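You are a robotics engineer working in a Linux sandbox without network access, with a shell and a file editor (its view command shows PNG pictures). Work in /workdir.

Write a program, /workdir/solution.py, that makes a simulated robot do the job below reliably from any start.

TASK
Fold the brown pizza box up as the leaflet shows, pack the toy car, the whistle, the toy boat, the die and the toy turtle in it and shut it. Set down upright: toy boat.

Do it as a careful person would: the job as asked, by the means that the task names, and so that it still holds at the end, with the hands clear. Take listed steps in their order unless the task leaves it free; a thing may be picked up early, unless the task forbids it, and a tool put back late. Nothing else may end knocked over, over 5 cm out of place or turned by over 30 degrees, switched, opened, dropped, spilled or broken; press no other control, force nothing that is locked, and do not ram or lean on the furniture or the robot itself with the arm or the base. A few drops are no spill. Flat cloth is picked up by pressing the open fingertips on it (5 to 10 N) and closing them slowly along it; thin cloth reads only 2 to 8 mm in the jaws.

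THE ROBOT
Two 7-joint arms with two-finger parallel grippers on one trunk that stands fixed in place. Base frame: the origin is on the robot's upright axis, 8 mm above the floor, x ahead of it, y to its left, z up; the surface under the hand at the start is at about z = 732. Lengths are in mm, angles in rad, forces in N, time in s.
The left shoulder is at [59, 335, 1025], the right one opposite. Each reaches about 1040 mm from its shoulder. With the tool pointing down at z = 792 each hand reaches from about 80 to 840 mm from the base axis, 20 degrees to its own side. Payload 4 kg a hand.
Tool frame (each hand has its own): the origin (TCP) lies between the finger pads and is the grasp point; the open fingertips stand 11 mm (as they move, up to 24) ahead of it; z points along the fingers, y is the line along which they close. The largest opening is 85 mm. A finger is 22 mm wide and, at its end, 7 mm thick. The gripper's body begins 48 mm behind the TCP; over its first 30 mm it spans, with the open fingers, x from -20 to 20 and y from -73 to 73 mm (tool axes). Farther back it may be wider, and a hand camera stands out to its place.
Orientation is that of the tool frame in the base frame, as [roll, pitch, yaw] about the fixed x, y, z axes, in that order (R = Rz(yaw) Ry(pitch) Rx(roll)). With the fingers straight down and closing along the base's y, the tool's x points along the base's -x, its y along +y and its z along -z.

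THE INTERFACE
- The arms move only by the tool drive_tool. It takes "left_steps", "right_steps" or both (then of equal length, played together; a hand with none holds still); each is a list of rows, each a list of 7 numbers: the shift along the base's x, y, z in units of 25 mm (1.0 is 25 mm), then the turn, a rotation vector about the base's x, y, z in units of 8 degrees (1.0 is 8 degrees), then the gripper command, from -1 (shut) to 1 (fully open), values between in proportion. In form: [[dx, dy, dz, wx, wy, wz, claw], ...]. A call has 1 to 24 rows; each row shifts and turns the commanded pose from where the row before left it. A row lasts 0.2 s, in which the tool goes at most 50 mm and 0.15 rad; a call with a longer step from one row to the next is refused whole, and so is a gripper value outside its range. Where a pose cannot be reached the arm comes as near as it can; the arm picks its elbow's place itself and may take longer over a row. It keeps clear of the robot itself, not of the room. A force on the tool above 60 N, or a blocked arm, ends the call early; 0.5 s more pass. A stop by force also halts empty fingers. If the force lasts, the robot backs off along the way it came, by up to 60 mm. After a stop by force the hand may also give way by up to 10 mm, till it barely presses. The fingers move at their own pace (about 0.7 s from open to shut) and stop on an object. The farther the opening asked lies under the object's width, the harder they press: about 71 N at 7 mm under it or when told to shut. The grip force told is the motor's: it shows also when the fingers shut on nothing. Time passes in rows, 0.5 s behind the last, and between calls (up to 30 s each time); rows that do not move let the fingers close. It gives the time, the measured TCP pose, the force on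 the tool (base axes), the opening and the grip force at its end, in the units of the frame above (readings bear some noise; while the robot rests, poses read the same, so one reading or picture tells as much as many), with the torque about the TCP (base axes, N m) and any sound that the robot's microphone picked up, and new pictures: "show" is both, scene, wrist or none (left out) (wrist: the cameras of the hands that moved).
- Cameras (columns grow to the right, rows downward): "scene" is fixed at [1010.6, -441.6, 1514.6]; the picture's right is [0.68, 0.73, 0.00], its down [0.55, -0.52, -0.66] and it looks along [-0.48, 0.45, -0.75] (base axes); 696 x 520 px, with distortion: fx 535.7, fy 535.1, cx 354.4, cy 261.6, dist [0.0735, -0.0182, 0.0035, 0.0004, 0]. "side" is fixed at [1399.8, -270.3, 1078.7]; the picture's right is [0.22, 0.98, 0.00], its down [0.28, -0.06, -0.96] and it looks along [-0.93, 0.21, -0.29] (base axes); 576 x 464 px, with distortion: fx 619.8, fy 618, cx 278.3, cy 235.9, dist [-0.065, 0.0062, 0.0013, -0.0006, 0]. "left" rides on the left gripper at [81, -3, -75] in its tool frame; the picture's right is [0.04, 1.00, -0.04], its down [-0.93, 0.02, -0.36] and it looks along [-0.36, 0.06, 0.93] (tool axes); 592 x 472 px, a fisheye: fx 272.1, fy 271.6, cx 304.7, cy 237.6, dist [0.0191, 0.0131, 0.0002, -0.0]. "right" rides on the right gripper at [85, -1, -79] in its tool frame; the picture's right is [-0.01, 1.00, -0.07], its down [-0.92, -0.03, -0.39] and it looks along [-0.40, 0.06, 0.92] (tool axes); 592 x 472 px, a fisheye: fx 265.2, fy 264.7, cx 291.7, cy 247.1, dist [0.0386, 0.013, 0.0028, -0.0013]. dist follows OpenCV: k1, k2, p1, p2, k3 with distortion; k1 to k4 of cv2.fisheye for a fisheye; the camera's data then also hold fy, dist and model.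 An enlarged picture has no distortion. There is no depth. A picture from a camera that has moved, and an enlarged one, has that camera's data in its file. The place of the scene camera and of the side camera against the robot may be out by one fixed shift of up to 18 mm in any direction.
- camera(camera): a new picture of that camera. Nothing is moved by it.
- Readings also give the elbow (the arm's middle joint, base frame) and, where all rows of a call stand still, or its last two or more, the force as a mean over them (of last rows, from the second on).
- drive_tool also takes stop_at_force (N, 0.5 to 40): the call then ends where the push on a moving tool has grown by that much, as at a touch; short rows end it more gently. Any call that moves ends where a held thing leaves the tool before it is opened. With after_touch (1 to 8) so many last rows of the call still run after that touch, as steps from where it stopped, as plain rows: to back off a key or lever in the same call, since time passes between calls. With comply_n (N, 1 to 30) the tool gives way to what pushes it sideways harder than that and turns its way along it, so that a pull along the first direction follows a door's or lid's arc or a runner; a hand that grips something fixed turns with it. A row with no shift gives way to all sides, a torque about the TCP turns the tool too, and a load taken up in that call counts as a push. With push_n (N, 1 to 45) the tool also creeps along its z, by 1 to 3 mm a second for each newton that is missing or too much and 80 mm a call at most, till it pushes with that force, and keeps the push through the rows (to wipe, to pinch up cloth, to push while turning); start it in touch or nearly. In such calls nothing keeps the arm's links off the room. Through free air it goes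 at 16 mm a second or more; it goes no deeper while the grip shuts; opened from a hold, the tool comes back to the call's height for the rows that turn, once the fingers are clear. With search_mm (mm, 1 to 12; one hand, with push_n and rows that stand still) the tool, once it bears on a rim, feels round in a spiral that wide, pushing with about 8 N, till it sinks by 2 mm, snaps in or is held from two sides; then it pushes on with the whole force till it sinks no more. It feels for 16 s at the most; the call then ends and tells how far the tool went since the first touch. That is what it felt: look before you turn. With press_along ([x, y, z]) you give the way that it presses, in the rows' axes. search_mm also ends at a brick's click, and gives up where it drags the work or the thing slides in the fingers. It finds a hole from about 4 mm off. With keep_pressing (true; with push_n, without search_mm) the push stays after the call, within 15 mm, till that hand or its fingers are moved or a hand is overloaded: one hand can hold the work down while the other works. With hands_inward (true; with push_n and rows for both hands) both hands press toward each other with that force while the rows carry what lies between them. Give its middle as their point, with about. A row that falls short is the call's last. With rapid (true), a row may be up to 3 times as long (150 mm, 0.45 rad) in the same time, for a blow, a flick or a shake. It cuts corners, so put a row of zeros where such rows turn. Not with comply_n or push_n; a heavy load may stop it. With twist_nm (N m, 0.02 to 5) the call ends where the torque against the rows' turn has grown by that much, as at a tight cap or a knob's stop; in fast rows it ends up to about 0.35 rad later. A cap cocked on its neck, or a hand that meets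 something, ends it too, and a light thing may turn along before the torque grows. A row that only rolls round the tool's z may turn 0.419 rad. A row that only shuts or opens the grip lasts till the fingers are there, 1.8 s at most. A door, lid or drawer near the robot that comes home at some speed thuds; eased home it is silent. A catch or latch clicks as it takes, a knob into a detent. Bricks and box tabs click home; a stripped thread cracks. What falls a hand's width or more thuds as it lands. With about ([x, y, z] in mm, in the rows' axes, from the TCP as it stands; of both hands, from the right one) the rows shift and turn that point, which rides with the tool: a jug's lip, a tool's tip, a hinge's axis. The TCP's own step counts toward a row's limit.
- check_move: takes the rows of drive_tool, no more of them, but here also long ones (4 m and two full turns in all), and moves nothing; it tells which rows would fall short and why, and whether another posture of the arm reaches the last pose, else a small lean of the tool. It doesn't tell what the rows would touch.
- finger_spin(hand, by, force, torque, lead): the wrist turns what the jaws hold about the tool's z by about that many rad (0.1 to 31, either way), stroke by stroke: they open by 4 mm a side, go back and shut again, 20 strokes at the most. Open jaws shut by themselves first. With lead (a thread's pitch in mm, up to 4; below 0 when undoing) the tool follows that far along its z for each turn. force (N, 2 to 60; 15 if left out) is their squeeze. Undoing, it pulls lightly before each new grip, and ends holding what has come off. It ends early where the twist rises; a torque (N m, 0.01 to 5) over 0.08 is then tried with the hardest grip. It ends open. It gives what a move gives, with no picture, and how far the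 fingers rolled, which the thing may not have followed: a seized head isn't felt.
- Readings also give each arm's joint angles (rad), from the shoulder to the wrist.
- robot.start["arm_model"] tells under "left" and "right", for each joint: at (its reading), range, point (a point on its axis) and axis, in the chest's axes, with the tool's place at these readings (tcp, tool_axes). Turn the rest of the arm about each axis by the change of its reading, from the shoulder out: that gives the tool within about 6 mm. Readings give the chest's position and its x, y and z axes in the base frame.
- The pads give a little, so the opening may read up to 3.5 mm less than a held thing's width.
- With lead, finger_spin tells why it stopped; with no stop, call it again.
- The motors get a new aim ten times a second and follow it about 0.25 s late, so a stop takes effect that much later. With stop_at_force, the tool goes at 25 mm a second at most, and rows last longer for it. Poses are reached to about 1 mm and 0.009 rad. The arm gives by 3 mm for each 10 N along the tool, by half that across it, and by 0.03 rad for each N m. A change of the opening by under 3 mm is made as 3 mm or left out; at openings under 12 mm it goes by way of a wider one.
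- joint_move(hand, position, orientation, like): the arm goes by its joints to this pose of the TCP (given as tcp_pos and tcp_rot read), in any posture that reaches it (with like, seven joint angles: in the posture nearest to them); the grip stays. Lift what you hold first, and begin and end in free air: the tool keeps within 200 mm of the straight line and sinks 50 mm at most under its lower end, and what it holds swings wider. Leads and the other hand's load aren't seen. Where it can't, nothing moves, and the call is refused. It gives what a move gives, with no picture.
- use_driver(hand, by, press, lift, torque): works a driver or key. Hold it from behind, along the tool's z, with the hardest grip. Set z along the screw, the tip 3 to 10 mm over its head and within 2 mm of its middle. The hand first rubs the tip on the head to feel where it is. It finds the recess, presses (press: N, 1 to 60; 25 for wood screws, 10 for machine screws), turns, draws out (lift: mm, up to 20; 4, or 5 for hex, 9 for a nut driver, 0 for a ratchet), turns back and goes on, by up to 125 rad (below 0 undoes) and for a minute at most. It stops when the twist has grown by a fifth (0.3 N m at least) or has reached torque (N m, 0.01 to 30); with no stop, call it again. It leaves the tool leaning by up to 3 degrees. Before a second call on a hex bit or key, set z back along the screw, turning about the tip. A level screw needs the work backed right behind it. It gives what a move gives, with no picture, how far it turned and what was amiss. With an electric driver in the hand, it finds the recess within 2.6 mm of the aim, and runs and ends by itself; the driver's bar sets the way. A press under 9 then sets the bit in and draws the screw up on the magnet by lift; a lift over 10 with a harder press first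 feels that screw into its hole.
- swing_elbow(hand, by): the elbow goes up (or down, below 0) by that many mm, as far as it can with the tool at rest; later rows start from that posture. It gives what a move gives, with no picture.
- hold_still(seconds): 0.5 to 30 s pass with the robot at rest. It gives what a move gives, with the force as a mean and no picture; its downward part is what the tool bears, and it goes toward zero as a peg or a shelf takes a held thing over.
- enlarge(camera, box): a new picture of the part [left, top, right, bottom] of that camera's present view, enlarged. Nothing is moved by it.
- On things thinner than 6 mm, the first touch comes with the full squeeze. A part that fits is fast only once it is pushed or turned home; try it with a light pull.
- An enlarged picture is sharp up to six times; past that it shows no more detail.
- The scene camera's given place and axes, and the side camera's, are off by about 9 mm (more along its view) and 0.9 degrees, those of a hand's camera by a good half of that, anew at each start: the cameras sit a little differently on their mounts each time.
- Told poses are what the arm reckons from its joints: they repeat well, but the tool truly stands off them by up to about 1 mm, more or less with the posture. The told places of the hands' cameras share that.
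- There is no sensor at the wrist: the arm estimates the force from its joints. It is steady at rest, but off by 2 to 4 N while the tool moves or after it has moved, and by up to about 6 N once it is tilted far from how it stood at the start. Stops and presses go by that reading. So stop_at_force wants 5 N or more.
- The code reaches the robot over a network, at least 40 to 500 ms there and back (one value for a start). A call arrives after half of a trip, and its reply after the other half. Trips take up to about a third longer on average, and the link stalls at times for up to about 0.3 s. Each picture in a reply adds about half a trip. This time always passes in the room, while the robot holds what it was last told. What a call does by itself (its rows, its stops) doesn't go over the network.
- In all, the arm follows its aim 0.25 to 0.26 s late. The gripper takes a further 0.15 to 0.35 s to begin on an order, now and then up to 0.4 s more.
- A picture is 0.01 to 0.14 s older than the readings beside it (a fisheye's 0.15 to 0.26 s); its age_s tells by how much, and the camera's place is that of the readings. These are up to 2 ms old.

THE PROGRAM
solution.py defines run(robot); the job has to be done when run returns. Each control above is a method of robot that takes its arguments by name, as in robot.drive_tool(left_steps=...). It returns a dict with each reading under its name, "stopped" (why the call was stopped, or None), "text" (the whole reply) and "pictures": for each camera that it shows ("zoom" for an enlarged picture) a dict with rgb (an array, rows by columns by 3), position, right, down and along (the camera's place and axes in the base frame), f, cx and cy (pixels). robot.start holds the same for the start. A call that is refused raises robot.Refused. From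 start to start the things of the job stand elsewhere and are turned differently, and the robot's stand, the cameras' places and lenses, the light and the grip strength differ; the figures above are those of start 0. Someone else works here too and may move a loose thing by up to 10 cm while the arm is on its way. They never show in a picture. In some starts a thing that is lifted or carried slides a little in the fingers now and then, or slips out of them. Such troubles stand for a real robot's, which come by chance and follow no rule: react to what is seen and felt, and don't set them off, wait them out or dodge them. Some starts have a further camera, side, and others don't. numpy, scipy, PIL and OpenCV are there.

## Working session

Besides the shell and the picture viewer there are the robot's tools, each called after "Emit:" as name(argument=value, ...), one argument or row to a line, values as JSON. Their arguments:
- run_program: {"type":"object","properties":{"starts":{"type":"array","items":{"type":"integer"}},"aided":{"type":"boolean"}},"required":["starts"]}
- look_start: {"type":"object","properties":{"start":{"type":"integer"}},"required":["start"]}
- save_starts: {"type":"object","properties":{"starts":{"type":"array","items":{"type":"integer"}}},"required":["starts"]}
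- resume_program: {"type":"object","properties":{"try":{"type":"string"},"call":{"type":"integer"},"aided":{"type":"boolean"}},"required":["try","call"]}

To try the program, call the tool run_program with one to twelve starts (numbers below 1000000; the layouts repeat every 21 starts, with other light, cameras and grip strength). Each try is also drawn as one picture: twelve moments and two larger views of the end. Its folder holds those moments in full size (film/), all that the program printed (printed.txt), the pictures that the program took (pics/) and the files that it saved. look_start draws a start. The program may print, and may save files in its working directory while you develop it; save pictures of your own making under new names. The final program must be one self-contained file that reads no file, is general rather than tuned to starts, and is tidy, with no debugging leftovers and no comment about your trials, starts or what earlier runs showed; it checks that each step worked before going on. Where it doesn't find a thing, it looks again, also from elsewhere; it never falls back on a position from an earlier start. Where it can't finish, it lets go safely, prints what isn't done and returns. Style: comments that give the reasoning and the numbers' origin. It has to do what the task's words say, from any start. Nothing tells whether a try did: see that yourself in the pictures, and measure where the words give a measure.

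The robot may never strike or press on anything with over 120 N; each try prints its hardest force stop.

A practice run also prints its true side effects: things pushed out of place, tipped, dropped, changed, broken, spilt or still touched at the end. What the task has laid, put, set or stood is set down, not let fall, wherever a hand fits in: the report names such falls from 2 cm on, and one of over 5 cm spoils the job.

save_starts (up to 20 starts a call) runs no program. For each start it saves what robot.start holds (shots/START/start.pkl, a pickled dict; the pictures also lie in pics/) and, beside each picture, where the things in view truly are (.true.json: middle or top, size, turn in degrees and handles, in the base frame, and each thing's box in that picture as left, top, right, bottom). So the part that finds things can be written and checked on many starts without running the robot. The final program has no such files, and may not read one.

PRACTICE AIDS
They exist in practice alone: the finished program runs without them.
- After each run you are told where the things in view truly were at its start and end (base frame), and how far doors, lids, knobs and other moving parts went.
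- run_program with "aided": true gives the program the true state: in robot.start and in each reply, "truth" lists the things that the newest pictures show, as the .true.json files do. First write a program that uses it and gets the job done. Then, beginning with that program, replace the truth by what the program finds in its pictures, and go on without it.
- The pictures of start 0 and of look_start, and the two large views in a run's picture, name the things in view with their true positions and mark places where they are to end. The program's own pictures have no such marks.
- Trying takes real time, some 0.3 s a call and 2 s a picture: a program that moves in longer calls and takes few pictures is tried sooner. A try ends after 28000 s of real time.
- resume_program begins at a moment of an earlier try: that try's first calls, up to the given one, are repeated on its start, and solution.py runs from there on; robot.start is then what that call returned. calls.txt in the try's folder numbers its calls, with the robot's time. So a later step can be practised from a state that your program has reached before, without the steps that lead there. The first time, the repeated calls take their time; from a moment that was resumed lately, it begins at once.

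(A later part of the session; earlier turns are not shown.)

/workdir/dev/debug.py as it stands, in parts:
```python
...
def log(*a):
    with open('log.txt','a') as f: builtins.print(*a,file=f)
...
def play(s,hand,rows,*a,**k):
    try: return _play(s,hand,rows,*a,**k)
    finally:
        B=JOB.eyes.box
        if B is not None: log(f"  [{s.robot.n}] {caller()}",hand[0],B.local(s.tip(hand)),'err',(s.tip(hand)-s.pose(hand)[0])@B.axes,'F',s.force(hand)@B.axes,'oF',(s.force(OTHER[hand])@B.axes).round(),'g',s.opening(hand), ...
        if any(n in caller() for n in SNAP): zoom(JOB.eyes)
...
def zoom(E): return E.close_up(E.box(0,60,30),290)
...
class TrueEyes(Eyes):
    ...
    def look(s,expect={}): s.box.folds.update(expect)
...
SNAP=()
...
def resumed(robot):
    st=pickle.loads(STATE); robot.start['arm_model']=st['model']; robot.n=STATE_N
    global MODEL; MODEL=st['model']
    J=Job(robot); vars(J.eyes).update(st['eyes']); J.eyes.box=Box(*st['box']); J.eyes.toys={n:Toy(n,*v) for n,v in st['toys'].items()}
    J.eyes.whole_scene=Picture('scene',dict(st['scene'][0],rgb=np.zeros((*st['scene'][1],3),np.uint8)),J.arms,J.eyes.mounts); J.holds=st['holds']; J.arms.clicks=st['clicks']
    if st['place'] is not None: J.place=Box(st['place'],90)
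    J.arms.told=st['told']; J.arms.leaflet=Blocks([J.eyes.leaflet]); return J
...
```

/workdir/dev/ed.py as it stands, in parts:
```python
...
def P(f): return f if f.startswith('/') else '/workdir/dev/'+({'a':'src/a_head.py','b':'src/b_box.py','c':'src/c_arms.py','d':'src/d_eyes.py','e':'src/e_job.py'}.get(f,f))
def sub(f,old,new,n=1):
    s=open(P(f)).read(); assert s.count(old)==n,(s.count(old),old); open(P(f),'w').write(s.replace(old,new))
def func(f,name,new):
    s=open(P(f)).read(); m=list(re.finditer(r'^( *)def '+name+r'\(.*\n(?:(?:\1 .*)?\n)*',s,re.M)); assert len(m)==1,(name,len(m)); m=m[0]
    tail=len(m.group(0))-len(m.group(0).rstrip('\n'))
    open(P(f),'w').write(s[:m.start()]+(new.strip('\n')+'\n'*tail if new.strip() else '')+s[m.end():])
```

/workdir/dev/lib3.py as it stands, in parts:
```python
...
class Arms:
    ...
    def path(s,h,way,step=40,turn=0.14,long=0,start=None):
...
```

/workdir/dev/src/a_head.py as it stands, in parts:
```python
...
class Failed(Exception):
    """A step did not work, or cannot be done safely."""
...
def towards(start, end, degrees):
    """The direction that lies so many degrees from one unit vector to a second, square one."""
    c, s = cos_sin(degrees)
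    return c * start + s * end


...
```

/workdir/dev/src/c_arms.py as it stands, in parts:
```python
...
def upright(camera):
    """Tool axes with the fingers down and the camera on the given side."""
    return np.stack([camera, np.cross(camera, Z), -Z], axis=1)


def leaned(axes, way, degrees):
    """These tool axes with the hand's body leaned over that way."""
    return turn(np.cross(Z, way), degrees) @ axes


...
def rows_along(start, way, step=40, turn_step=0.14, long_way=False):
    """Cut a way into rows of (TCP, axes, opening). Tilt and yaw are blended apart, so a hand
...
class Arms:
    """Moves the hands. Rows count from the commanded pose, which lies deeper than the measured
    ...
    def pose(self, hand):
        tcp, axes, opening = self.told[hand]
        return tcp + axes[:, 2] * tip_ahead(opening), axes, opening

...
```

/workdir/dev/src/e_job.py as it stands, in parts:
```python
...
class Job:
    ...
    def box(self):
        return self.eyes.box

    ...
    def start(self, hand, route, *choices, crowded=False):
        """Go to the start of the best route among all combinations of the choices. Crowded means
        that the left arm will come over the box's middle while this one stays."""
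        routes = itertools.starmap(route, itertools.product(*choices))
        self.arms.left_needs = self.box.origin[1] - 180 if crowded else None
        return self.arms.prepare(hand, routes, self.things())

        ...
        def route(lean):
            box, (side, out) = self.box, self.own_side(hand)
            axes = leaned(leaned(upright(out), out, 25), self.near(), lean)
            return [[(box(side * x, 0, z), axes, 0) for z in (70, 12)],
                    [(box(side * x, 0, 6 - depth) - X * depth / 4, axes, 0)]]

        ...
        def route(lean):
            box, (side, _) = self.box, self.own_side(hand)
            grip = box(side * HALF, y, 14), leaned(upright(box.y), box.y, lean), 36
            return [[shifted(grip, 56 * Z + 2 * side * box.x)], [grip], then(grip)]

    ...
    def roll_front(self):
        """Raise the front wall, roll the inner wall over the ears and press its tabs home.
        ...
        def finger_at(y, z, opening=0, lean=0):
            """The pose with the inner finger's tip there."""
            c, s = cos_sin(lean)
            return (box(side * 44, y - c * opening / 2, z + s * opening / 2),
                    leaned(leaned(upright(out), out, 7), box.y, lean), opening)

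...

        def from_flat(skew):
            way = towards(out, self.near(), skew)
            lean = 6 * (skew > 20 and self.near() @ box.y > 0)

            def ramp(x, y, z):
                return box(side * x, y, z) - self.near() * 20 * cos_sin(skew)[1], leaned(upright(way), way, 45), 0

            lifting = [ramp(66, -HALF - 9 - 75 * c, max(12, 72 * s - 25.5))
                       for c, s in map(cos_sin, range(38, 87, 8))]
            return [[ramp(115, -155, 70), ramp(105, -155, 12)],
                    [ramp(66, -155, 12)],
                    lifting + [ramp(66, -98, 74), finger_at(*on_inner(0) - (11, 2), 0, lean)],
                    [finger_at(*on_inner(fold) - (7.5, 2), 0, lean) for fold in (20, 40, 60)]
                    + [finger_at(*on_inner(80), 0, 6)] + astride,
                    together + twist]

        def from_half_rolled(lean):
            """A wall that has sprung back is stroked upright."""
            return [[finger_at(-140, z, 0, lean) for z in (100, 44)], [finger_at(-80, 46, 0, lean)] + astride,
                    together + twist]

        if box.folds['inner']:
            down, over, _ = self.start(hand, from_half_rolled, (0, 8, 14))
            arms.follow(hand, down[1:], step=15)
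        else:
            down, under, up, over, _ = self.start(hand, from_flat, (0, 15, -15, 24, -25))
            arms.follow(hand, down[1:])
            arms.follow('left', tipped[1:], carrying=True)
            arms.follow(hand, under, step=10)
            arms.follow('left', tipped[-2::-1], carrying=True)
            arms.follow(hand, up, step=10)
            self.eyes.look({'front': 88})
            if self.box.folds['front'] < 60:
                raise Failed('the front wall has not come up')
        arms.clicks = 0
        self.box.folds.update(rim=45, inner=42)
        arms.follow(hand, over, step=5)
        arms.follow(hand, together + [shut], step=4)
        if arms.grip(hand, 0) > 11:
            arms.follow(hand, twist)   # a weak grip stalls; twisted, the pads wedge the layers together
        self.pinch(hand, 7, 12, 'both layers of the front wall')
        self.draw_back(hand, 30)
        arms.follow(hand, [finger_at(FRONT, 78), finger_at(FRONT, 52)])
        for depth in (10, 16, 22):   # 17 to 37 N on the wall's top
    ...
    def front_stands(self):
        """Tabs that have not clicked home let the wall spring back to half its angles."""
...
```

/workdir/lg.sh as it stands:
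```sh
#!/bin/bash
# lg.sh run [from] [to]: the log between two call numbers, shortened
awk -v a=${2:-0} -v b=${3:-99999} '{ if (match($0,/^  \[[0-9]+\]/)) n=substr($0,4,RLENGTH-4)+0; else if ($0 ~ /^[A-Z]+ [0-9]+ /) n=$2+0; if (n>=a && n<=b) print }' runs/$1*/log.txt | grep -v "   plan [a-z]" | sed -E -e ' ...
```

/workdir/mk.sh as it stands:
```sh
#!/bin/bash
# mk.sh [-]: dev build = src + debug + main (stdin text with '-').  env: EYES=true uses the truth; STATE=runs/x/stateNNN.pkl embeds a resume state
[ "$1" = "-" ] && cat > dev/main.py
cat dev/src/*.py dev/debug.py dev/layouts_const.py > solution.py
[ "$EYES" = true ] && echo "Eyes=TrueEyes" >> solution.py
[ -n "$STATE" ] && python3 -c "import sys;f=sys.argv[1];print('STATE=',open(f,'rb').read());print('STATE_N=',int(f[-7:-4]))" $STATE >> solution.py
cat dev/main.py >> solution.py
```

View /workdir/runs/054_start1019/film.png

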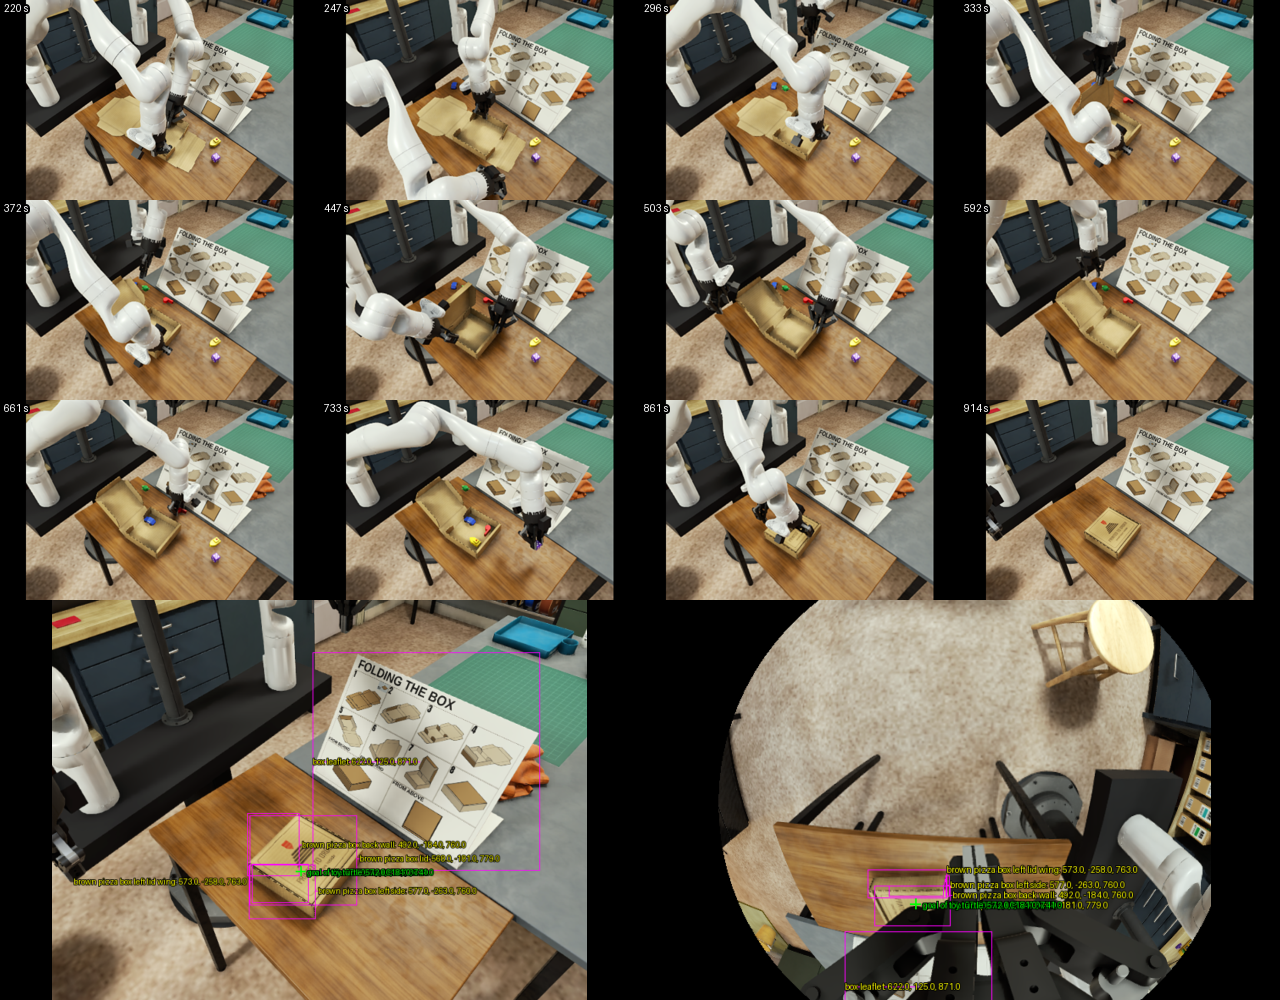

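```bash
cd /workdir; grep -n "RETRY" runs/054_start1019/log.txt; grep "pinch_wing" runs/054_start1019/log.txt | sed 's/oF \[[^]]*\]//; s/  */ /g' | cut -c1-230 | head -40; grep -B12 -A8 "RETRY pack_toy" runs/054_start1019/log.txt | sed 's/oF \[[^]]*\]//; s/  */ /g' | cut -c1-150
```

```text
104:RETRY pinch_wing ('right',) it did not come out right 
157:RETRY pack_toy ('whistle',) the right hand did not get hold of the whistle pack_toy:1871 > take_toy:1863 > pinch:1168
 [237] pinch_wing<square_wing l [128.4 236.3 117.9] err [ 0. -0.3 -0.3] F [-0.4 0.8 -1.2] g 44.9 box[572, -179, 740] 90 t0 fr=90 ri=81 in=99 fl=63 s+=90 fe+=90 w+=58 s-=89 fe-=90
 plan pinch_wing<square_wing left score 16 rank 2 rows 18 swing 0 cpu 0.4
 [238] pinch_wing<square_wing l [ 78.7 82. 155.4] err [ 0.4 -1.1 -0.9] F [-2.4 0.3 -0.4] g 45.1 box[572, -179, 740] 90 t0 fr=90 ri=81 in=99 li=6 fl=63 fe+=90 w+=58 s-=89 fe-=90
 [239] pinch_wing<square_wing l [ 63.6 77. 152. ] err [ 1. -1. -0.2] F [2.1 1.3 0.8] g 14.8 box[570, -181, 741] 91 t1 fr=90 ri=81 in=99 li=7 fl=63 fe+=90 w+=140 s-=89 fe-=90
 [240] pinch_wing<square_wing l [ 63.5 77. 152.1] err [ 0.8 -1.1 -0.1] F [2.5 1.4 0.2] g 10.8 box[571, -181, 741] 91 t1 fr=90 ri=81 in=99 li=7 fl=63 fe+=90 w+=152 s-=89 fe-=90
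 [243] pinch_wing<square_wing l [128.7 235.9 118. ] err [ 0.3 -0.8 -0.3] F [-0.5 -0.6 -0.2] g 49.9 box[572, -178, 740] 90 t0 fr=90 ri=81 in=99 fl=63 s+=90 fe+=90 w+=86 s-=89 fe-=90
 [244] settle<pinch_wing r [-39.6 -77.8 22.4] err [0.1 0.1 0.4] F [ 0.1 -2. -1.5] g 21.6 box[572, -179, 740] 90 t0 fr=89 ri=81 in=98 fl=63 s+=90 fe+=90 w+=86 s-=89 fe-=90
 [275] pinch_wing<square_wing r [-129.9 237.4 117.8] err [-1.5 0.1 0.5] F [ 0.7 -1.4 -0.8] g 46.8 box[572, -180, 740] 91 t0 fr=90 ri=81 in=99 fl=63 s+=90 fe+=90 be+=90 fe-=90 w-=58
 plan pinch_wing<square_wing right score 13 rank 3 rows 18 swing 0 cpu 0.3
 [276] pinch_wing<square_wing r [-80.1 83.1 156.3] err [-1.8 -0. 0.1] F [ 0.5 -0.3 -0.5] g 47.2 box[573, -180, 740] 91 t0 fr=90 ri=81 in=99 li=6 fl=63 s+=90 fe+=90 fe-=90 w-=58
 [277] pinch_wing<square_wing r [-65.9 77.2 153.9] err [-3.3 -0.9 1.7] F [-3.1 -1.6 0.3] g 15.1 box[571, -178, 741] 89 t1 fr=90 ri=81 in=99 li=7 fl=63 s+=90 fe+=90 fe-=90 w-=134
 [278] pinch_wing<square_wing r [-65.2 77.6 154.1] err [-2.6 -0.5 1.9] F [-2.3 -2. -1.4] g 10.8 box[571, -178, 741] 89 t1 fr=90 ri=81 in=99 li=7 fl=63 s+=90 fe+=90 fe-=90 w-=147
 [281] pinch_wing<square_wing r [-130.4 237.7 118.2] err [-1.9 0.4 0.9] F [ 1.3 -1.7 -1. ] g 49.9 box[572, -180, 741] 91 t1 fr=90 ri=81 in=99 fl=63 s+=90 fe+=90 be+=90 fe-=90 w-=85
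 [282] settle<pinch_wing l [ 53.1 -78. 22. ] err [ 0.4 -0.6 -0.5] F [-1.2 0.5 -0.3] g 21.6 box[572, -180, 740] 91 t0 fr=89 ri=81 in=98 fl=63 s+=90 fe+=90 be+=90 fe-=90 w-=85
RETRY pinch_wing ('right',) it did not come out right 
 [298] hold_front<pinch_wing l [ 48.2 -78.3 80.3] err [-1.8 -0.3 0.3] F [-0. -0.5 -1.3] g 35.5 box[572, -180, 740] 91 t0 fr=89 ri=81 in=98 ba=40 s+=90 fe+=90 be+=90 s-=89 fe-=90
 plan hold_front<pinch_wing left score 20 rank 1 rows 12 swing 0 cpu 0.0
 [303] hold_front<pinch_wing l [ 49.7 -78. 22.1] err [-0.7 -0.3 -0.4] F [-0.9 0.7 -0.7] g 35.5 box[572, -180, 740] 91 t0 fr=89 ri=81 in=98 ba=40 s+=90 fe+=90 be+=90 s-=89 fe-=90
 [306] pinch_wing<square_wing r [-128.3 233.7 123.4] err [ 0.1 0.9 -0. ] F [ 0.9 -0.4 0.2] g 45.6 box[572, -179, 740] 91 t0 fr=90 ri=81 in=99 fl=63 s+=90 fe+=90 fe-=90 w-=85
 plan pinch_wing<square_wing right score 16 rank 2 rows 9 swing 1 cpu 0.3
 [307] pinch_wing<square_wing r [-78.1 83.1 156. ] err [ 0.3 0. -0.2] F [-0.6 -0.6 -0.3] g 45.6 box[572, -180, 740] 91 t0 fr=90 ri=81 in=99 li=6 fl=63 s+=90 fe+=90 fe-=90 w-=85
 [308] pinch_wing<square_wing r [-63.4 78.3 152.6] err [-0.7 0.2 0.5] F [-0.8 -1.6 -0.4] g 12.8 box[571, -178, 740] 90 t0 fr=90 ri=81 in=99 li=6 fl=63 s+=90 fe+=90 fe-=90 w-=152
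 [309] pinch_wing<square_wing r [-63.5 77.7 152.8] err [-0.8 -0.3 0.6] F [-1.6 -1.5 0.8] g 10.8 box[571, -178, 740] 90 t0 fr=90 ri=81 in=99 li=6 fl=63 s+=90 fe+=90 fe-=90 w-=156
 [312] pinch_wing<square_wing r [-128.4 232.8 123.6] err [0. 0.1 0.1] F [-0.3 -1. -1.6] g 49.9 box[572, -180, 740] 91 t0 fr=90 ri=81 in=99 fl=63 s+=90 fe+=90 fe-=90 w-=93
 [313] settle<pinch_wing l [ 50.4 -77.3 22.1] err [-0.1 0.4 -0.4] F [-0.1 -0.1 0.5] g 21.6 box[572, -180, 740] 91 t0 fr=89 ri=81 in=98 fl=63 s+=90 fe+=90 fe-=90 w-=93
LOOK 347 614s cpu4 [ 573.3 -178.1 738.1] 91.4 ag[49.] err[1.3 0.9] 0.4 ba=41/40 
TOYS 351 620s cpu0 car[ 524. -141.] 180 err[1. 1.] -1 t0 s0.92 
 packed toy car [53.2 65.3]
TOYS 355 622s cpu0 stle[518. 1.] 356 err[3. 0.] -4 t0 s0.86 
 [356] hover<park l [364.6 164.9 320. ] err [0.4 0.6 0. ] F [ 1.1 -1. -0.5] g 0.0 box[572, -179, 740] 91 t0 ri=81 in=98 ba=40 s+=90 fe+=90 be+=90 w+=8
 plan hover<park left score 20 rank 1 rows 3 swing 0 cpu 0.0
 plan grasp stle right 21.0 score 20 cpu 0
 [357] take_toy<pack_toy r [176.3 60.5 74.6] err [-1.8 0.6 -1.3] F [ 0.7 -1.7 -1. ] g 41.5 box[572, -179, 740] 91 t0 ri=81 in=98 ba=40 s+=90 fe+=90 be
 plan take_toy<pack_toy right score 20 rank 1 rows 4 swing 0 cpu 0.1
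TOYS 361 628s cpu1 stle[518. 2.] 0 err[3. 1.] 0 t0 s0.85 
 [362] take_toy<pack_toy r [181.6 60.8 5.1] err [-0.8 1.2 -1.1] F [-0. -1.5 -0.3] g 41.5 box[572, -179, 740] 91 t0 ri=81 in=98 ba=40 s+=90 fe+=90 be+=
 [363] pinch<take_toy r [181.9 60.9 4.7] err [-0.6 1.4 -1.6] F [-0.1 -1.1 -1.3] g 0.0 box[572, -179, 740] 91 t0 ri=81 in=98 ba=40 s+=90 fe+=90 be+=90 
RETRY pack_toy ('whistle',) the right hand did not get hold of the whistle pack_toy:1871 > take_toy:1863 > pinch:1168
 [364] draw_back<clear_hands r [173. 60.9 74.7] err [-1. 0.5 -1. ] F [ 0.8 -2. -0.3] g 0.0 box[572, -179, 740] 91 t0 ri=81 in=98 ba=40 s+=90 fe+=90 be
 [365] hover<park l [364.7 164.9 319.9] err [ 0.5 0.6 -0.1] F [ 1.3 -1. -0.4] g 0.0 box[572, -179, 740] 91 t0 ri=81 in=98 ba=40 s+=90 fe+=90 be+=90 w+
 plan hover<park left score 20 rank 1 rows 1 swing 0 cpu 0.0
 [367] hover<park r [-328.8 133.5 249.2] err [-2. 2. -0.8] F [ 1.6 -0.8 -1.3] g 0.0 box[572, -179, 740] 91 t0 fl=63 w+=86 s-=88 be-=89 w-=93
 plan hover<park right score 18 rank 1 rows 35 swing 0 cpu 0.1
LOOK 371 646s cpu1 [ 572.9 -178.2 738.1] 92.0 ag[61.] err[0.9 0.8] 1.0 ba=43 
TOYS 375 648s cpu1 stle[600. -13.] 0 err[2. 0.] -4 t0 s0.85 
 packed whistle [177.6 65.8]
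```

```bash
cd /workdir && cat dev/ed.py && python3 - <<'E'
import sys; sys.path.insert(0,'dev')
from ed import *
sub('e','''        def from_half_rolled(lean):
            """A wall that has sprung back is stroked upright."""
            return [[finger_at(-140, z, 0, lean) for z in (100, 44)], [finger_at(-80, 46, 0, lean)] + astride,
                    together + twist]

        if box.folds['inner']:
            down, over, _ = self.start(hand, from_half_rolled, (0, 8, 14))
            arms.follow(hand, down[1:], step=15)
        else:
            down, under, up, over, _ = self.start(hand, from_flat, (0, 15, -15, 24, -25))
            arms.follow(hand, down[1:])
            arms.follow('left', tipped[1:], carrying=True)
            arms.follow(hand, under, step=10)
            arms.follow('left', tipped[-2::-1], carrying=True)
            arms.follow(hand, up, step=10)
            self.eyes.look({'front': 88})
            if self.box.folds['front'] < 60:
                raise Failed('the front wall has not come up')
''','''        def unrolling(lean):
            way = (-45, 100), (-45, 47), (-98, 47), (-112, 28), (-140, 14), (-158, 3), (-150, 70)
            return [[finger_at(y, z, 0, lean) for y, z in way]]

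        if box.folds['inner']:   # only a fresh fold pulls the wall upright, so a miss is laid flat again
            arms.follow(hand, self.start(hand, unrolling, (8, 16, 24, 0))[0][1:], step=8)
            box.folds.update(front=8, rim=8, inner=0)
        down, under, up, over, _ = self.start(hand, route, (0, 15, -15, 24, -25))
        arms.follow(hand, down[1:])
        arms.follow('left', tipped[1:], carrying=True)
        arms.follow(hand, under, step=10)
        arms.follow('left', tipped[-2::-1], carrying=True)
        arms.follow(hand, up, step=10)
        self.eyes.look({'front': 88})
        if self.box.folds['front'] < 60:
            raise Failed('the front wall has not come up')
''')
sub('e','def from_flat(skew)','def route(skew)')
E
STATE=runs/046_start1019/state189.pkl ./mk.sh - <<E
def main(robot):
    global SNAP
    J=resumed(robot); J.box.folds.update(rim=45,inner=42)
    _f=Arms.follow
    def follow(s,hand,way,step=40,**how):
        if step!=8: return _f(s,hand,way,step,**how)
        for p in way: _f(s,hand,[p],step,**how)
    Arms.follow=follow
    J.again=True
    J.roll_front(); log(J.front_stands()); zoom(J.eyes)
E
```

```text
"""tiny helper: sub(file, old, new); func(file, name, newtext) replaces a def (any indent)"""
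import re
def P(f): return f if f.startswith('/') else '/workdir/dev/'+({'a':'src/a_head.py','b':'src/b_box.py','c':'src/c_arms.py','d':'src/d_eyes.py','e':'src/e_job.py'}.get(f,f))
def sub(f,old,new,n=1):
    s=open(P(f)).read(); assert s.count(old)==n,(s.count(old),old); open(P(f),'w').write(s.replace(old,new))
def func(f,name,new):
    s=open(P(f)).read(); m=list(re.finditer(r'^( *)def '+name+r'\(.*\n(?:(?:\1 .*)?\n)*',s,re.M)); assert len(m)==1,(name,len(m)); m=m[0]
    tail=len(m.group(0))-len(m.group(0).rstrip('\n'))
    open(P(f),'w').write(s[:m.start()]+(new.strip('\n')+'\n'*tail if new.strip() else '')+s[m.end():])
```

Emit:
resume_program(
  try="046_start1019",
  call=189,
  aided=true,
)

```text
start 1019: the program ran to its end; ended at 373 s after 52 calls; force stops 0; side effects: toy box right side is still touched; toy box left front ear is still touched; picture: runs/055_start1019/film.png
truly, at the start (base frame, mm): brown pizza box middle [601.0, -168.0, 740.0], turned 94.0 degrees; toy car middle [314.0, -14.0, 749.0], turned 123.0 degrees; brown pizza box inside top [600.0, -168.0, 741.0], turned 94.0 degrees; whistle middle [515.0, 1.0, 747.0], turned 0.0 degrees; toy boat middle [792.0, -68.0, 752.0], turned -107.0 degrees; die middle [827.0, -126.0, 750.0], turned -22.0 degrees; toy turtle middle [367.0, 9.0, 747.0], turned 174.0 degrees; brown pizza box left back ear middle [507.0, -276.0, 740.0], turned to 0.0 degrees (shut 90.0, open 0.0); brown pizza box back wall middle [499.0, -175.0, 740.0], turned to -0.0 degrees (shut 90.0, open 0.0); brown pizza box left lid wing middle [406.0, -273.0, 740.0], turned to 0.0 degrees (shut 90.0, open 0.0); brown pizza box lid middle [403.0, -181.0, 740.0], turned to 0.0 degrees (shut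 90.0, open 0.0); brown pizza box left side middle [608.0, -270.0, 740.0], turned to 0.0 degrees (shut 90.0, open 0.0); brown pizza box right back ear middle [494.0, -73.0, 740.0], turned to 0.0 degrees (shut 90.0, open 0.0); box leaflet middle [622.0, 125.0, 871.0], turned -7.0 degrees; brown pizza box right lid wing middle [394.0, -89.0, 740.0], turned to 0.0 degrees (shut 90.0, open 0.0); brown pizza box lid flap middle [310.0, -187.0, 740.0], turned to 0.0 degrees (shut 90.0, open 0.0)
truly, at the end (base frame, mm): brown pizza box middle [604.0, -167.0, 740.0], turned 95.0 degrees; toy car middle [314.0, -14.0, 749.0], turned 123.0 degrees; brown pizza box inside top [603.0, -167.0, 741.0], turned 95.0 degrees; whistle middle [515.0, 1.0, 747.0], turned 0.0 degrees; toy boat middle [792.0, -68.0, 752.0], turned -107.0 degrees; die middle [827.0, -126.0, 750.0], turned -22.0 degrees; toy turtle middle [367.0, 9.0, 747.0], turned 174.0 degrees; brown pizza box left front ear middle [687.0, -218.0, 762.0], turned to 89.9 degrees (shut 90.0, open 0.0); brown pizza box right side middle [598.0, -86.0, 761.0], turned to 89.6 degrees (shut 90.0, open 0.0); brown pizza box right back ear middle [522.0, -115.0, 761.0], turned to 90.5 degrees (shut 90.0, open 0.0); brown pizza box front wall middle [705.0, -159.0, 748.0], turned to 22.4 degrees (shut 90.0, open 0.0); brown pizza box wall top middle [726.0, -157.0, 758.0], turned to 22.5 degrees (shut 90.0, open 0.0); brown pizza box inner wall middle [733.0, -157.0, 780.0], turned to 31.6 degrees (shut 90.0, open 0.0); brown pizza box left side middle [611.0, -250.0, 760.0], turned to 86.4 degrees (shut 90.0, open 0.0); brown pizza box right front ear middle [681.0, -105.0, 761.0], turned to 83.7 degrees (shut 90.0, open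 0.0); brown pizza box back wall middle [502.0, -175.0, 740.0], turned to -0.2 degrees (shut 90.0, open 0.0)
truly, parts that move: brown pizza box left back ear turns from 90 (shut) to 0 (open) degrees: 0 at the start, 0 to 89.1 on the way, 89.1 at the end; brown pizza box back wall turns from 90 (shut) to 0 (open) degrees: -0 at the start, -0.2 to 2.2 on the way, -0.2 at the end; brown pizza box left lid wing turns from 90 (shut) to 0 (open) degrees: 0 at the start, 0 to 0.2 on the way, 0.2 at the end; brown pizza box lid turns from 90 (shut) to 0 (open) degrees: 0 at the start, 0 to 0.1 on the way, 0.1 at the end; brown pizza box left side turns from 90 (shut) to 0 (open) degrees: 0 at the start, 0 to 87.1 on the way, 86.4 at the end; brown pizza box right back ear turns from 90 (shut) to 0 (open) degrees: 0 at the start, 0 to 90.6 on the way, 90.5 at the end; brown pizza box right lid wing turns from 90 (shut) to 0 (open) degrees: 0 at the start, 0 to 0 on the way, 0 at the end; brown pizza box lid flap turns from 90 (shut) to 0 (open) degrees: 0 at the start, 0 to 0 on the way, 0 at the end
```

```bash
cd /workdir && W=150 ./lg.sh 055_start1019 212 245 | tail -32; tail -2 runs/055_start1019/log.txt | cut -c1-200
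```

```text
LOOK 212 323s cpu2 [604.8 -167.7 738.1] 94.5 ag[51.] err[0.8 1.3] 0.5 
 [213] hold_side<roll_front l [82.5 28.3 15.3] err [0.9 -2.1 1.3] F [-1.5 0.9 1.2] g 36.4 box[604, -169, 740] 94 t0 fr=51 ri=53 in=34 s+=85 fe+=84 s-=
 [214] pinch<hold_side l [82.6 27.9 15.1] err [1. -2.4 1.1] F [-2.1 1.4 0.8] g 2.9 box[604, -167, 740] 94 t0 fr=51 ri=53 in=34 fe+=86 s-=87
LOOK 218 329s cpu1 [604.9 -166.3 738.1] 94.6 ag[57.] err[0.9 0.7] 0.6/90 
 [219] roll_front r [-44.5 -45. 100.2] err [-0.5 -0. 0.2] F [0.6 -1.2 -1.1] g 0.0 box[604, -167, 740] 94 t0 fr=51 ri=53 in=34 fe+=86 s-=87 fe-=85
 [220] roll_front r [-44.4 -45.2 47.5] err [-0.4 -0.2 0.5] F [-0.2 -0.9 -1.4] g 0.0 box[604, -167, 740] 94 t0 fr=51 ri=53 in=34 fe+=87 s-=87 fe-=85
 [221] roll_front r [-44.5 -97.9 46.7] err [-0.5 0.1 -0.3] F [-0.8 -0.7 -0.8] g 0.0 box[604, -167, 740] 94 t0 fr=34 ri=40 in=28 fe+=84 s-=87 fe-=84
 [222] roll_front r [-43.5 -111.5 27.8] err [0.5 0.5 -0.2] F [0.2 0.4 0.1] g 0.0 box[605, -167, 740] 95 t0 fr=23 ri=38 in=27 fe+=84 s-=87 fe-=84
 [223] roll_front r [-43.8 -140.7 15.6] err [0.2 -0.7 1.6] F [1.4 -0. 1.8] g 0.0 box[607, -166, 740] 96 t0 ri=19 in=18 fe+=84 s-=87 fe-=84
 [224] roll_front r [-43.5 -158.7 5. ] err [0.5 -0.7 2. ] F [1. -0.2 2.3] g 0.0 box[606, -166, 741] 96 t0 ri=-8 in=10 fe+=84 fe-=84
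 [225] roll_front r [-43.7 -149.9 69.7] err [0.3 0.1 -0.3] F [0.4 -1.4 -1.1] g 0.0 box[604, -167, 740] 95 t0 fr=15 ri=11 in=24 fe+=84 fe-=84
 [226] roll_front r [-115.1 -160.3 70.3] err [-0.1 -0.1 0.3] F [1.3 -2.8 -1.7] g 0.0 box[604, -167, 740] 94 t0 fr=15 ri=11 in=24 fe+=84 fe-=84
 [227] roll_front r [-104.7 -160.2 11.7] err [0.3 0. -0.3] F [0.1 -3.7 -2.2] g 0.0 box[604, -167, 740] 94 t0 fr=15 ri=11 in=24 fe+=84 fe-=84
 [228] roll_front l [81.1 32.8 50.6] err [0.8 -1.8 0.4] F [-0.8 -0.3 -0.8] g 2.9 box[602, -167, 772] 95 t9 fr=15 ri=11 in=24 ba=2 s+=85 fe+=84 fe-=84
 [229] roll_front r [-65.5 -159.6 11.6] err [0.5 0.5 -0.4] F [-1.3 -2.7 -3.3] g 0.0 box[602, -167, 772] 95 t9 fr=15 ri=11 in=24 ba=2 s+=85 fe+=84 fe-=
 [230] roll_front l [81.3 27.7 15.2] err [1. -2.7 1.2] F [-1.3 -1.8 0.3] g 2.9 box[605, -167, 740] 94 t0 fr=16 ri=12 in=24 fe+=84 fe-=84
 [231] roll_front r [-44.3 -94.1 73.3] err [-0.3 -0.1 -0.2] F [-0.3 -2.4 -0.9] g 0.0 box[604, -167, 740] 94 t0 fr=47 ri=37 in=38 fe+=86 s-=86 fe-=84
LOOK 235 358s cpu2 [605.5 -164.5 738.1] 94.4 ag[59.] err[2.5 2.5] 0.4 fr=84/47 
 [237] roll_front r [-46.2 -70.9 39.3] err [-0.7 -0.5 0.2] F [1. -2.5 -0.7] g 44.4 box[604, -167, 740] 95 t0 fr=23 ri=22 in=32 fe+=84 s-=87 fe-=83
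 [238] roll_front r [-45.6 -77.2 8. ] err [-0.1 0.2 -0. ] F [0.1 -1.3 -0.4] g 3.1 box[604, -167, 740] 94 t0 fr=22 ri=22 in=32 fe+=84 s-=86
 [239] roll_front r [-45.6 -77.2 8. ] err [-0.1 0.2 -0. ] F [0.6 -1.4 -1.1] g 3.1 box[604, -167, 740] 95 t0 fr=22 ri=22 in=32 fe+=84 s-=86
 [240] pinch<roll_front r [-45.6 -77.2 8. ] err [-0.1 0.2 -0. ] F [0.6 -1.4 -1.1] g 3.1 box[604, -167, 740] 95 t0 fr=22 ri=22 in=32 fe+=84 s-=86
STUCK the right hand did not get hold of both layers of the front wall run:2195 > main:2218 > roll_front:1544 > pinch:1168
  [240] pinch<roll_front r [-45.6 -77.2   8. ] err [-0.1  0.2 -0. ] F [ 0.6 -1.4 -1.1] oF [-2. -2. -1.] g 3.1 box[604, -167, 740] 95 t0 fr=22 ri=22 in=32 s+=90 fe+=84 be+=90 s-=86 fe-=90
STUCK the right hand did not get hold of both layers of the front wall run:2195 > main:2218 > roll_front:1544 > pinch:1168
```

```bash
cd /workdir && python3 - <<'E'
import sys; sys.path.insert(0,'dev')
from ed import *
s=open(P('e')).read()
a=s.index("        def unrolling(lean):"); b=s.index("        arms.clicks = 0\n")
s=s[:a]+'''        def from_half_rolled(lean):
            """Creases that have been folded once are too soft to pull the wall upright. So the
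            fingers come open, the outer one lower, and that one pushes the wall."""
            way = [finger_at(y, z, 40, lean) for y, z in ((-115, 100), (-115, 52), (-95, 50), (-74, 40), (-47, 40))]
            return [way[:2], way[2:], together + twist]

        if box.folds['inner']:
            down, over, _ = self.start(hand, from_half_rolled, (-20, -15, -10, -5))
            arms.follow(hand, down[1:], step=15)
        else:
            down, under, up, over, _ = self.start(hand, from_flat, (0, 15, -15, 24, -25))
            arms.follow(hand, down[1:])
            arms.follow('left', tipped[1:], carrying=True)
            arms.follow(hand, under, step=10)
            arms.follow('left', tipped[-2::-1], carrying=True)
            arms.follow(hand, up, step=10)
            self.eyes.look({'front': 88})
            if self.box.folds['front'] < 60:
                raise Failed('the front wall has not come up')
'''+s[b:]
s=s.replace('def route(skew)','def from_flat(skew)')
open(P('e'),'w').write(s)
E
cat dev/fake.py | head -70
```

```text
"""kinematic stand-in: python3 dev/fake.py [-v] starts...  runs solution.py without physics"""
import sys,pickle,runpy,os,traceback,copy,numpy as np
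from scipy.spatial.transform import Rotation as Rot
sys.path.insert(0,'/workdir/dev')
import lib3
CODE=open('/workdir/solution.py').read()
class Fake:
    class Refused(Exception): pass
    def __init__(s,i):
        import json
        s.start=pickle.load(open(f'/workdir/shots/{i}/start.pkl','rb')); T={}
        for j,c in [(j,c) for j in ((i+21)%42,i) for c in ('scene','side','left','right')]:
            f=f'/workdir/shots/{j}/pics/000_{c}.true.json'
            if os.path.exists(f): T.update({t['name']:t for t in json.load(open(f))['things']})
        T.setdefault('box leaflet',dict(name='box leaflet',centre=[600,165,870],yaw=0))
        s.start['truth']=list(T.values()); s.d=dict(s.start); s.calls=0; s.held=0
        s.ch={h:lib3.Chain(s.start['arm_model'][h],s.d['chest position'],s.d['chest axes']) for h in lib3.HANDS}
    def reply(s,t,text=''):
        s.calls+=1; s.d.update(clock=s.d['clock']+t+0.3,text=text,stopped=None); return dict(s.d)
    def drive_tool(s,left_steps=None,right_steps=None,**kw):
        text=''
        for h,rows in (('left',left_steps),('right',right_steps)):
            if not rows: continue
            n=len(rows); assert n<=24
            p=np.array(s.d[h+'_tcp_pos']); R=lib3.rpy(s.d[h+'_tcp_rot']); q=np.array(s.d[h+'_joint angles'])
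            for r in np.array(rows):
                assert np.linalg.norm(r[:3])<=2.0001 and np.linalg.norm(r[3:6])*np.radians(8)<=0.1501,r
                p=p+25*r[:3]; R=Rot.from_rotvec(r[3:6]*np.radians(8)).as_matrix()@R
                q,m=s.ch[h].step(q,p,R)
                if m<0: text='out of reach'
            s.d.update({h+'_tcp_pos':p.tolist(),h+'_tcp_rot':Rot.from_matrix(R).as_euler('xyz').tolist(),h+'_joint angles':q.tolist(),h+'_opening':(r[6]+1)*42.5 or s.held})
            if r[6]>-1: s.held=0
        for h in lib3.HANDS: s.d[h+'_contact_force']=[0,0,30]
        r=s.reply(0.2*n+0.5,text)
        if kw.get('stop_at_force',99)<10: r['stopped']='force'
        return r
    def joint_move(s,hand,position,orientation,like):
        s.d[hand+'_joint angles']=like; return s.reply(0.7)
    def hold_still(s,seconds): return s.reply(seconds)
    def camera(s,camera): return s.reply(0)
    def enlarge(s,camera,box): return s.reply(0)
def one(i):
    os.makedirs(f'/tmp/fake{i}',exist_ok=True); os.chdir(f'/tmp/fake{i}'); open('log.txt','w').close(); r=Fake(i%100); err='ok'
    try:
        ns={'print':lambda *a:open('log.txt','a').write('why STOPPED\n')}; exec(compile(CODE,'solution.py','exec'),ns); ns['SEED']=i*(i>99)
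        def pinch(self,hand,lo,hi,what):
            w=self.arms.opening(hand)-20; self.arms.grip(hand,0)
            self.arms.clicks+=2
            if hi>30: self.arms.reading[hand+'_opening']=r.held=w
        ns['Job'].pinch=pinch; ns['run'](r)
    except Exception as e:
        tb=traceback.extract_tb(e.__traceback__); err=repr(e)+' '+' > '.join(f'{f.name}:{f.lineno}' for f in tb[3:] if f.name not in('prepare','start','play'))
    L=[l.strip() for l in open('log.txt') if ' plan' in l]; err+=''.join(['\n    '+l.strip() for l in open('log.txt') if l.strip().startswith(('RETRY','why'))][:3])
    import re
    low=[' '.join(l.split()[1:5]).replace(' score','') for l in L if 'FAILED' in l or float(re.search(r'score (\S+)',l).group(1))<9]
    cpu=sum(float(l.split()[-1]) for l in L if 'cpu' in l)
    return f"{i} {r.d['clock']:.0f}s {r.calls} calls cpu {cpu:.0f} {err} | {'; '.join(low)}"+('\n'+'\n'.join(L) if '-v' in sys.argv else '')
if __name__=='__main__':
    from multiprocessing import Pool
    S=[int(a) for a in sys.argv[1:] if a[0]!='-'] or range(21)
    with Pool(2) as p:
        for t in p.imap(one,S): print(t,flush=True)
```

```bash
cd /workdir && python3 - <<'E'
import sys; sys.path.insert(0,'dev')
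from ed import *
func('e','from_half_rolled','''
        def from_half_rolled(lean):
            """Creases that have been folded once are too soft to pull the wall upright. So the
            fingers come open and askew, the outer one 15 mm lower, and that one pushes the wall."""
            axes = leaned(leaned(upright(towards(out, box.y, 35)), out, 25), box.y, lean)
            way = [(box(side * 44, y, z), axes, 64) for y, z in ((-145, 100), (-145, 41), (-80, 41), (-64, 35))]
            return [way[:2], way[2:], together + twist]
''')
sub('e','from_half_rolled, (-20, -15, -10, -5))','from_half_rolled, (0, 6, -6))')
E
STATE=runs/046_start1019/state189.pkl ./mk.sh - <<E
def main(robot):
    global SNAP
    J=resumed(robot); J.box.folds.update(rim=45,inner=42)
    _f=Arms.follow
    def follow(s,hand,way,step=40,**how):
        if step==5:
            R=rows_along(s.pose(hand),list(way),step)
            for i in range(0,len(R),3): s.play(hand,R[i:i+3])
        elif step==4 and len(way)>5:
            for p in way[:3]: _f(s,hand,[p],step,**how)
            _f(s,hand,way[3:],step,**how)
        else: return _f(s,hand,way,step,**how)
    Arms.follow=follow
    J.roll_front(); log(J.front_stands()); zoom(J.eyes)
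E
```

```text
(no output)
```

Emit:
resume_program(
  try="046_start1019",
  call=189,
  aided=true,
)

```text
start 1019: the program ran to its end; ended at 351 s after 42 calls; force stops 0; side effects: none; picture: runs/056_start1019/film.png
truly, at the start (base frame, mm): brown pizza box middle [601.0, -168.0, 740.0], turned 94.0 degrees; toy car middle [314.0, -14.0, 749.0], turned 123.0 degrees; brown pizza box inside top [600.0, -168.0, 741.0], turned 94.0 degrees; whistle middle [515.0, 1.0, 747.0], turned 0.0 degrees; toy boat middle [792.0, -68.0, 752.0], turned -107.0 degrees; die middle [827.0, -126.0, 750.0], turned -22.0 degrees; toy turtle middle [367.0, 9.0, 747.0], turned 174.0 degrees; brown pizza box left back ear middle [507.0, -276.0, 740.0], turned to 0.0 degrees (shut 90.0, open 0.0); brown pizza box back wall middle [499.0, -175.0, 740.0], turned to -0.0 degrees (shut 90.0, open 0.0); brown pizza box left lid wing middle [406.0, -273.0, 740.0], turned to 0.0 degrees (shut 90.0, open 0.0); brown pizza box lid middle [403.0, -181.0, 740.0], turned to 0.0 degrees (shut 90.0, open 0.0); brown pizza box left side middle [608.0, -270.0, 740.0], turned to 0.0 degrees (shut 90.0, open 0.0); brown pizza box right back ear middle [494.0, -73.0, 740.0], turned to 0.0 degrees (shut 90.0, open 0.0); box leaflet middle [622.0, 125.0, 871.0], turned -7.0 degrees; brown pizza box right lid wing middle [394.0, -89.0, 740.0], turned to 0.0 degrees (shut 90.0, open 0.0); brown pizza box lid flap middle [310.0, -187.0, 740.0], turned to 0.0 degrees (shut 90.0, open 0.0)
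truly, at the end (base frame, mm): brown pizza box middle [603.0, -167.0, 740.0], turned 94.0 degrees; toy car middle [314.0, -14.0, 749.0], turned 123.0 degrees; brown pizza box inside top [601.0, -168.0, 741.0], turned 94.0 degrees; whistle middle [515.0, 1.0, 747.0], turned 0.0 degrees; toy boat middle [792.0, -68.0, 752.0], turned -107.0 degrees; die middle [827.0, -126.0, 750.0], turned -22.0 degrees; toy turtle middle [367.0, 9.0, 747.0], turned 174.0 degrees; brown pizza box wall top middle [681.0, -161.0, 781.0], turned to 80.8 degrees (shut 90.0, open 0.0); brown pizza box right back ear middle [521.0, -116.0, 760.0], turned to 90.5 degrees (shut 90.0, open 0.0); brown pizza box right side middle [597.0, -86.0, 760.0], turned to 89.8 degrees (shut 90.0, open 0.0); brown pizza box left front ear middle [686.0, -218.0, 761.0], turned to 89.5 degrees (shut 90.0, open 0.0); brown pizza box inner wall middle [678.0, -162.0, 762.0], turned to 98.1 degrees (shut 90.0, open 0.0); brown pizza box front wall middle [685.0, -161.0, 760.0], turned to 89.3 degrees (shut 90.0, open 0.0); brown pizza box left side middle [609.0, -249.0, 760.0], turned to 88.4 degrees (shut 90.0, open 0.0); brown pizza box right front ear middle [677.0, -106.0, 760.0], turned to 89.5 degrees (shut 90.0, open 0.0); brown pizza box back wall middle [501.0, -175.0, 740.0], turned to -0.0 degrees (shut 90.0, open 0.0)
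truly, parts that move: brown pizza box left back ear turns from 90 (shut) to 0 (open) degrees: 0 at the start, 0 to 89.1 on the way, 89 at the end; brown pizza box back wall turns from 90 (shut) to 0 (open) degrees: -0 at the start, -0.2 to 0.2 on the way, -0 at the end; brown pizza box left lid wing turns from 90 (shut) to 0 (open) degrees: 0 at the start, 0 to 0.2 on the way, 0.2 at the end; brown pizza box lid turns from 90 (shut) to 0 (open) degrees: 0 at the start, 0 to 0.1 on the way, 0.1 at the end; brown pizza box left side turns from 90 (shut) to 0 (open) degrees: 0 at the start, 0 to 88.4 on the way, 88.4 at the end; brown pizza box right back ear turns from 90 (shut) to 0 (open) degrees: 0 at the start, 0 to 90.6 on the way, 90.5 at the end; brown pizza box right lid wing turns from 90 (shut) to 0 (open) degrees: 0 at the start, 0 to 0.6 on the way, 0.6 at the end; brown pizza box lid flap turns from 90 (shut) to 0 (open) degrees: 0 at the start, 0 to 0 on the way, 0 at the end
```

```bash
cd /workdir && W=150 ./lg.sh 056_start1019 200 245 | tail -32; tail -2 runs/056_start1019/log.txt | cut -c1-200
```

```text
LOOK 202 311s cpu1 [604.8 -166.2 738.1] 94.7 ag[57.] err[0.8 0.8] 0.7/90 
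 [203] roll_front r [-44.2 -145.1 101.8] err [-0.2 -0.1 1.8] F [-0.1 -1.5 -0.6] g 64.3 box[604, -167, 740] 94 t0 fr=51 ri=53 in=34 fe+=87 fe-=85
 [204] roll_front r [-44.2 -145.4 40.4] err [-0.2 -0.4 -0.6] F [-0.4 -2.2 -1.1] g 64.3 box[604, -167, 740] 94 t0 fr=51 ri=53 in=34 fe+=87 fe-=85
 [205] roll_front r [-44.2 -130.5 41.7] err [-0.2 -0.5 0.7] F [-0.2 -3.4 -0.5] g 64.3 box[604, -167, 740] 95 t0 fr=58 ri=60 in=34 fe+=87 s-=87 fe-=85
 [206] roll_front r [-44. -114.7 42.3] err [-0. 0.3 1.3] F [0.2 -4.2 1.9] g 64.8 box[604, -167, 740] 94 t0 fr=76 ri=67 in=34 s-=86
 [207] roll_front r [-44.4 -99.7 41.4] err [-0.4 0.3 0.4] F [0.6 -3.9 1.3] g 64.3 box[604, -167, 740] 94 t0 fr=83 ri=67 in=35 s-=86
 [208] roll_front r [-44.3 -85.3 40.8] err [-0.3 -0.3 -0.2] F [0. -3.3 0.3] g 64.3 box[604, -167, 740] 94 t0 fr=76 ri=68 in=39 s-=86
 [209] roll_front r [-44.5 -72.3 39.5] err [-0.5 -0.3 1.5] F [0.5 -4.8 1.4] g 65.2 box[604, -167, 740] 94 t0 fr=74 ri=63 in=39 s-=86
 [210] roll_front r [-44.3 -63.9 35.5] err [-0.3 0.1 0.5] F [-1.1 -4.3 -0.3] g 65.5 box[604, -167, 740] 94 t0 fr=86 ri=60 in=38 s-=86
 ! stopped in row 6 (right hand): the held thing left the tool; the commanded pose is now the measured one
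 [212] roll_front r [-44.4 -66.5 36.9] err [-0.4 -0.2 -0.1] F [-0.8 -2.6 -1.4] g 34.4 box[603, -167, 740] 94 t0 fr=85 ri=71 in=44 s-=87
 [213] roll_front r [-43.7 -66.9 34.9] err [0.3 -0.6 0.8] F [0.8 -1.9 0.5] g 34.4 box[603, -167, 740] 94 t0 fr=84 ri=73 in=44 s-=87
 [214] roll_front r [-43.9 -66.1 32.4] err [0.1 0.4 -0.7] F [1. -2.5 -1.4] g 34.4 box[602, -167, 740] 94 t0 fr=86 ri=76 in=46 s-=87
 [215] roll_front r [-42.6 -75. 7.7] err [1.4 3. -0.3] F [1.8 3.9 1.4] g 16.8 box[604, -167, 740] 95 t0 fr=89 ri=77 in=92
 [216] roll_front r [-42.6 -75.5 7.7] err [1.4 2.5 -0.3] F [1.7 3.1 0.8] g 16.1 box[604, -167, 740] 95 t0 fr=89 ri=75 in=95
 [217] roll_front r [-42.1 -77. 7.6] err [1.9 1. -0.4] F [1.7 2.2 0.1] g 9.2 box[603, -168, 740] 95 t0 fr=90 ri=72 in=108
 [218] pinch<roll_front r [-42.1 -77. 7.6] err [1.9 1. -0.4] F [1.6 2.2 0.7] g 9.2 box[603, -169, 740] 95 t0 fr=90 ri=72 in=108
 [219] draw_back<roll_front r [-43.7 -78.3 8.3] err [0.3 -0.3 0.3] F [-0.4 -1.5 -0.5] g 30.4 box[603, -168, 740] 95 t0 fr=90 ri=73 in=106
 [220] draw_back<roll_front r [-53. -78.3 77.3] err [-0.5 -0.3 -0.2] F [0.4 -1.2 -0.9] g 30.4 box[603, -167, 740] 94 t0 fr=90 ri=74 in=105
 [221] roll_front r [-43.9 -77.9 52.3] err [0.1 0.1 0.3] F [0. -0.9 -0.9] g 0.0 box[603, -167, 740] 94 t0 fr=90 ri=75 in=104
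 [222] roll_front r [-43.8 -79.8 45.2] err [0.2 -1.8 10.2] F [-1. 3.6 13.2] g 0.0 box[603, -167, 740] 94 t0 fr=89 ri=79 in=100
 ! heard: click, click
 [223] roll_front r [-43.8 -79.9 44.9] err [0.2 -1.9 15.9] F [-0.7 6. 20.5] g 0.0 box[603, -167, 740] 94 t0 fr=89 ri=81 in=98
 [224] roll_front r [-43.9 -77.9 96. ] err [0.1 0.1 1. ] F [0.6 -1.1 -1.9] g 0.0 box[603, -167, 740] 94 t0 fr=89 ri=81 in=98
 [225] draw_back<let_go l [80.8 30.2 13.9] err [-0.2 0.2 -0.1] F [-1.2 0.2 -1.1] g 14.8 box[603, -167, 740] 94 t0 fr=89 ri=81 in=98
 [226] draw_back<let_go l [81.2 42.7 82.9] err [0.1 0.5 -0.1] F [-0.8 -0.4 -1.1] g 14.8 box[603, -167, 740] 94 t0 fr=89 ri=81 in=98
LOOK 230 350s cpu1 [604.6 -166.1 738.1] 94.6 ag[57.] err[1.6 0.9] 0.6 fr=92/89 
True
LOOK 230 350s cpu1 [ 604.6 -166.1  738.1] 94.6 ag[57.] err[1.6 0.9] 0.6 fr=92/89 
True
```

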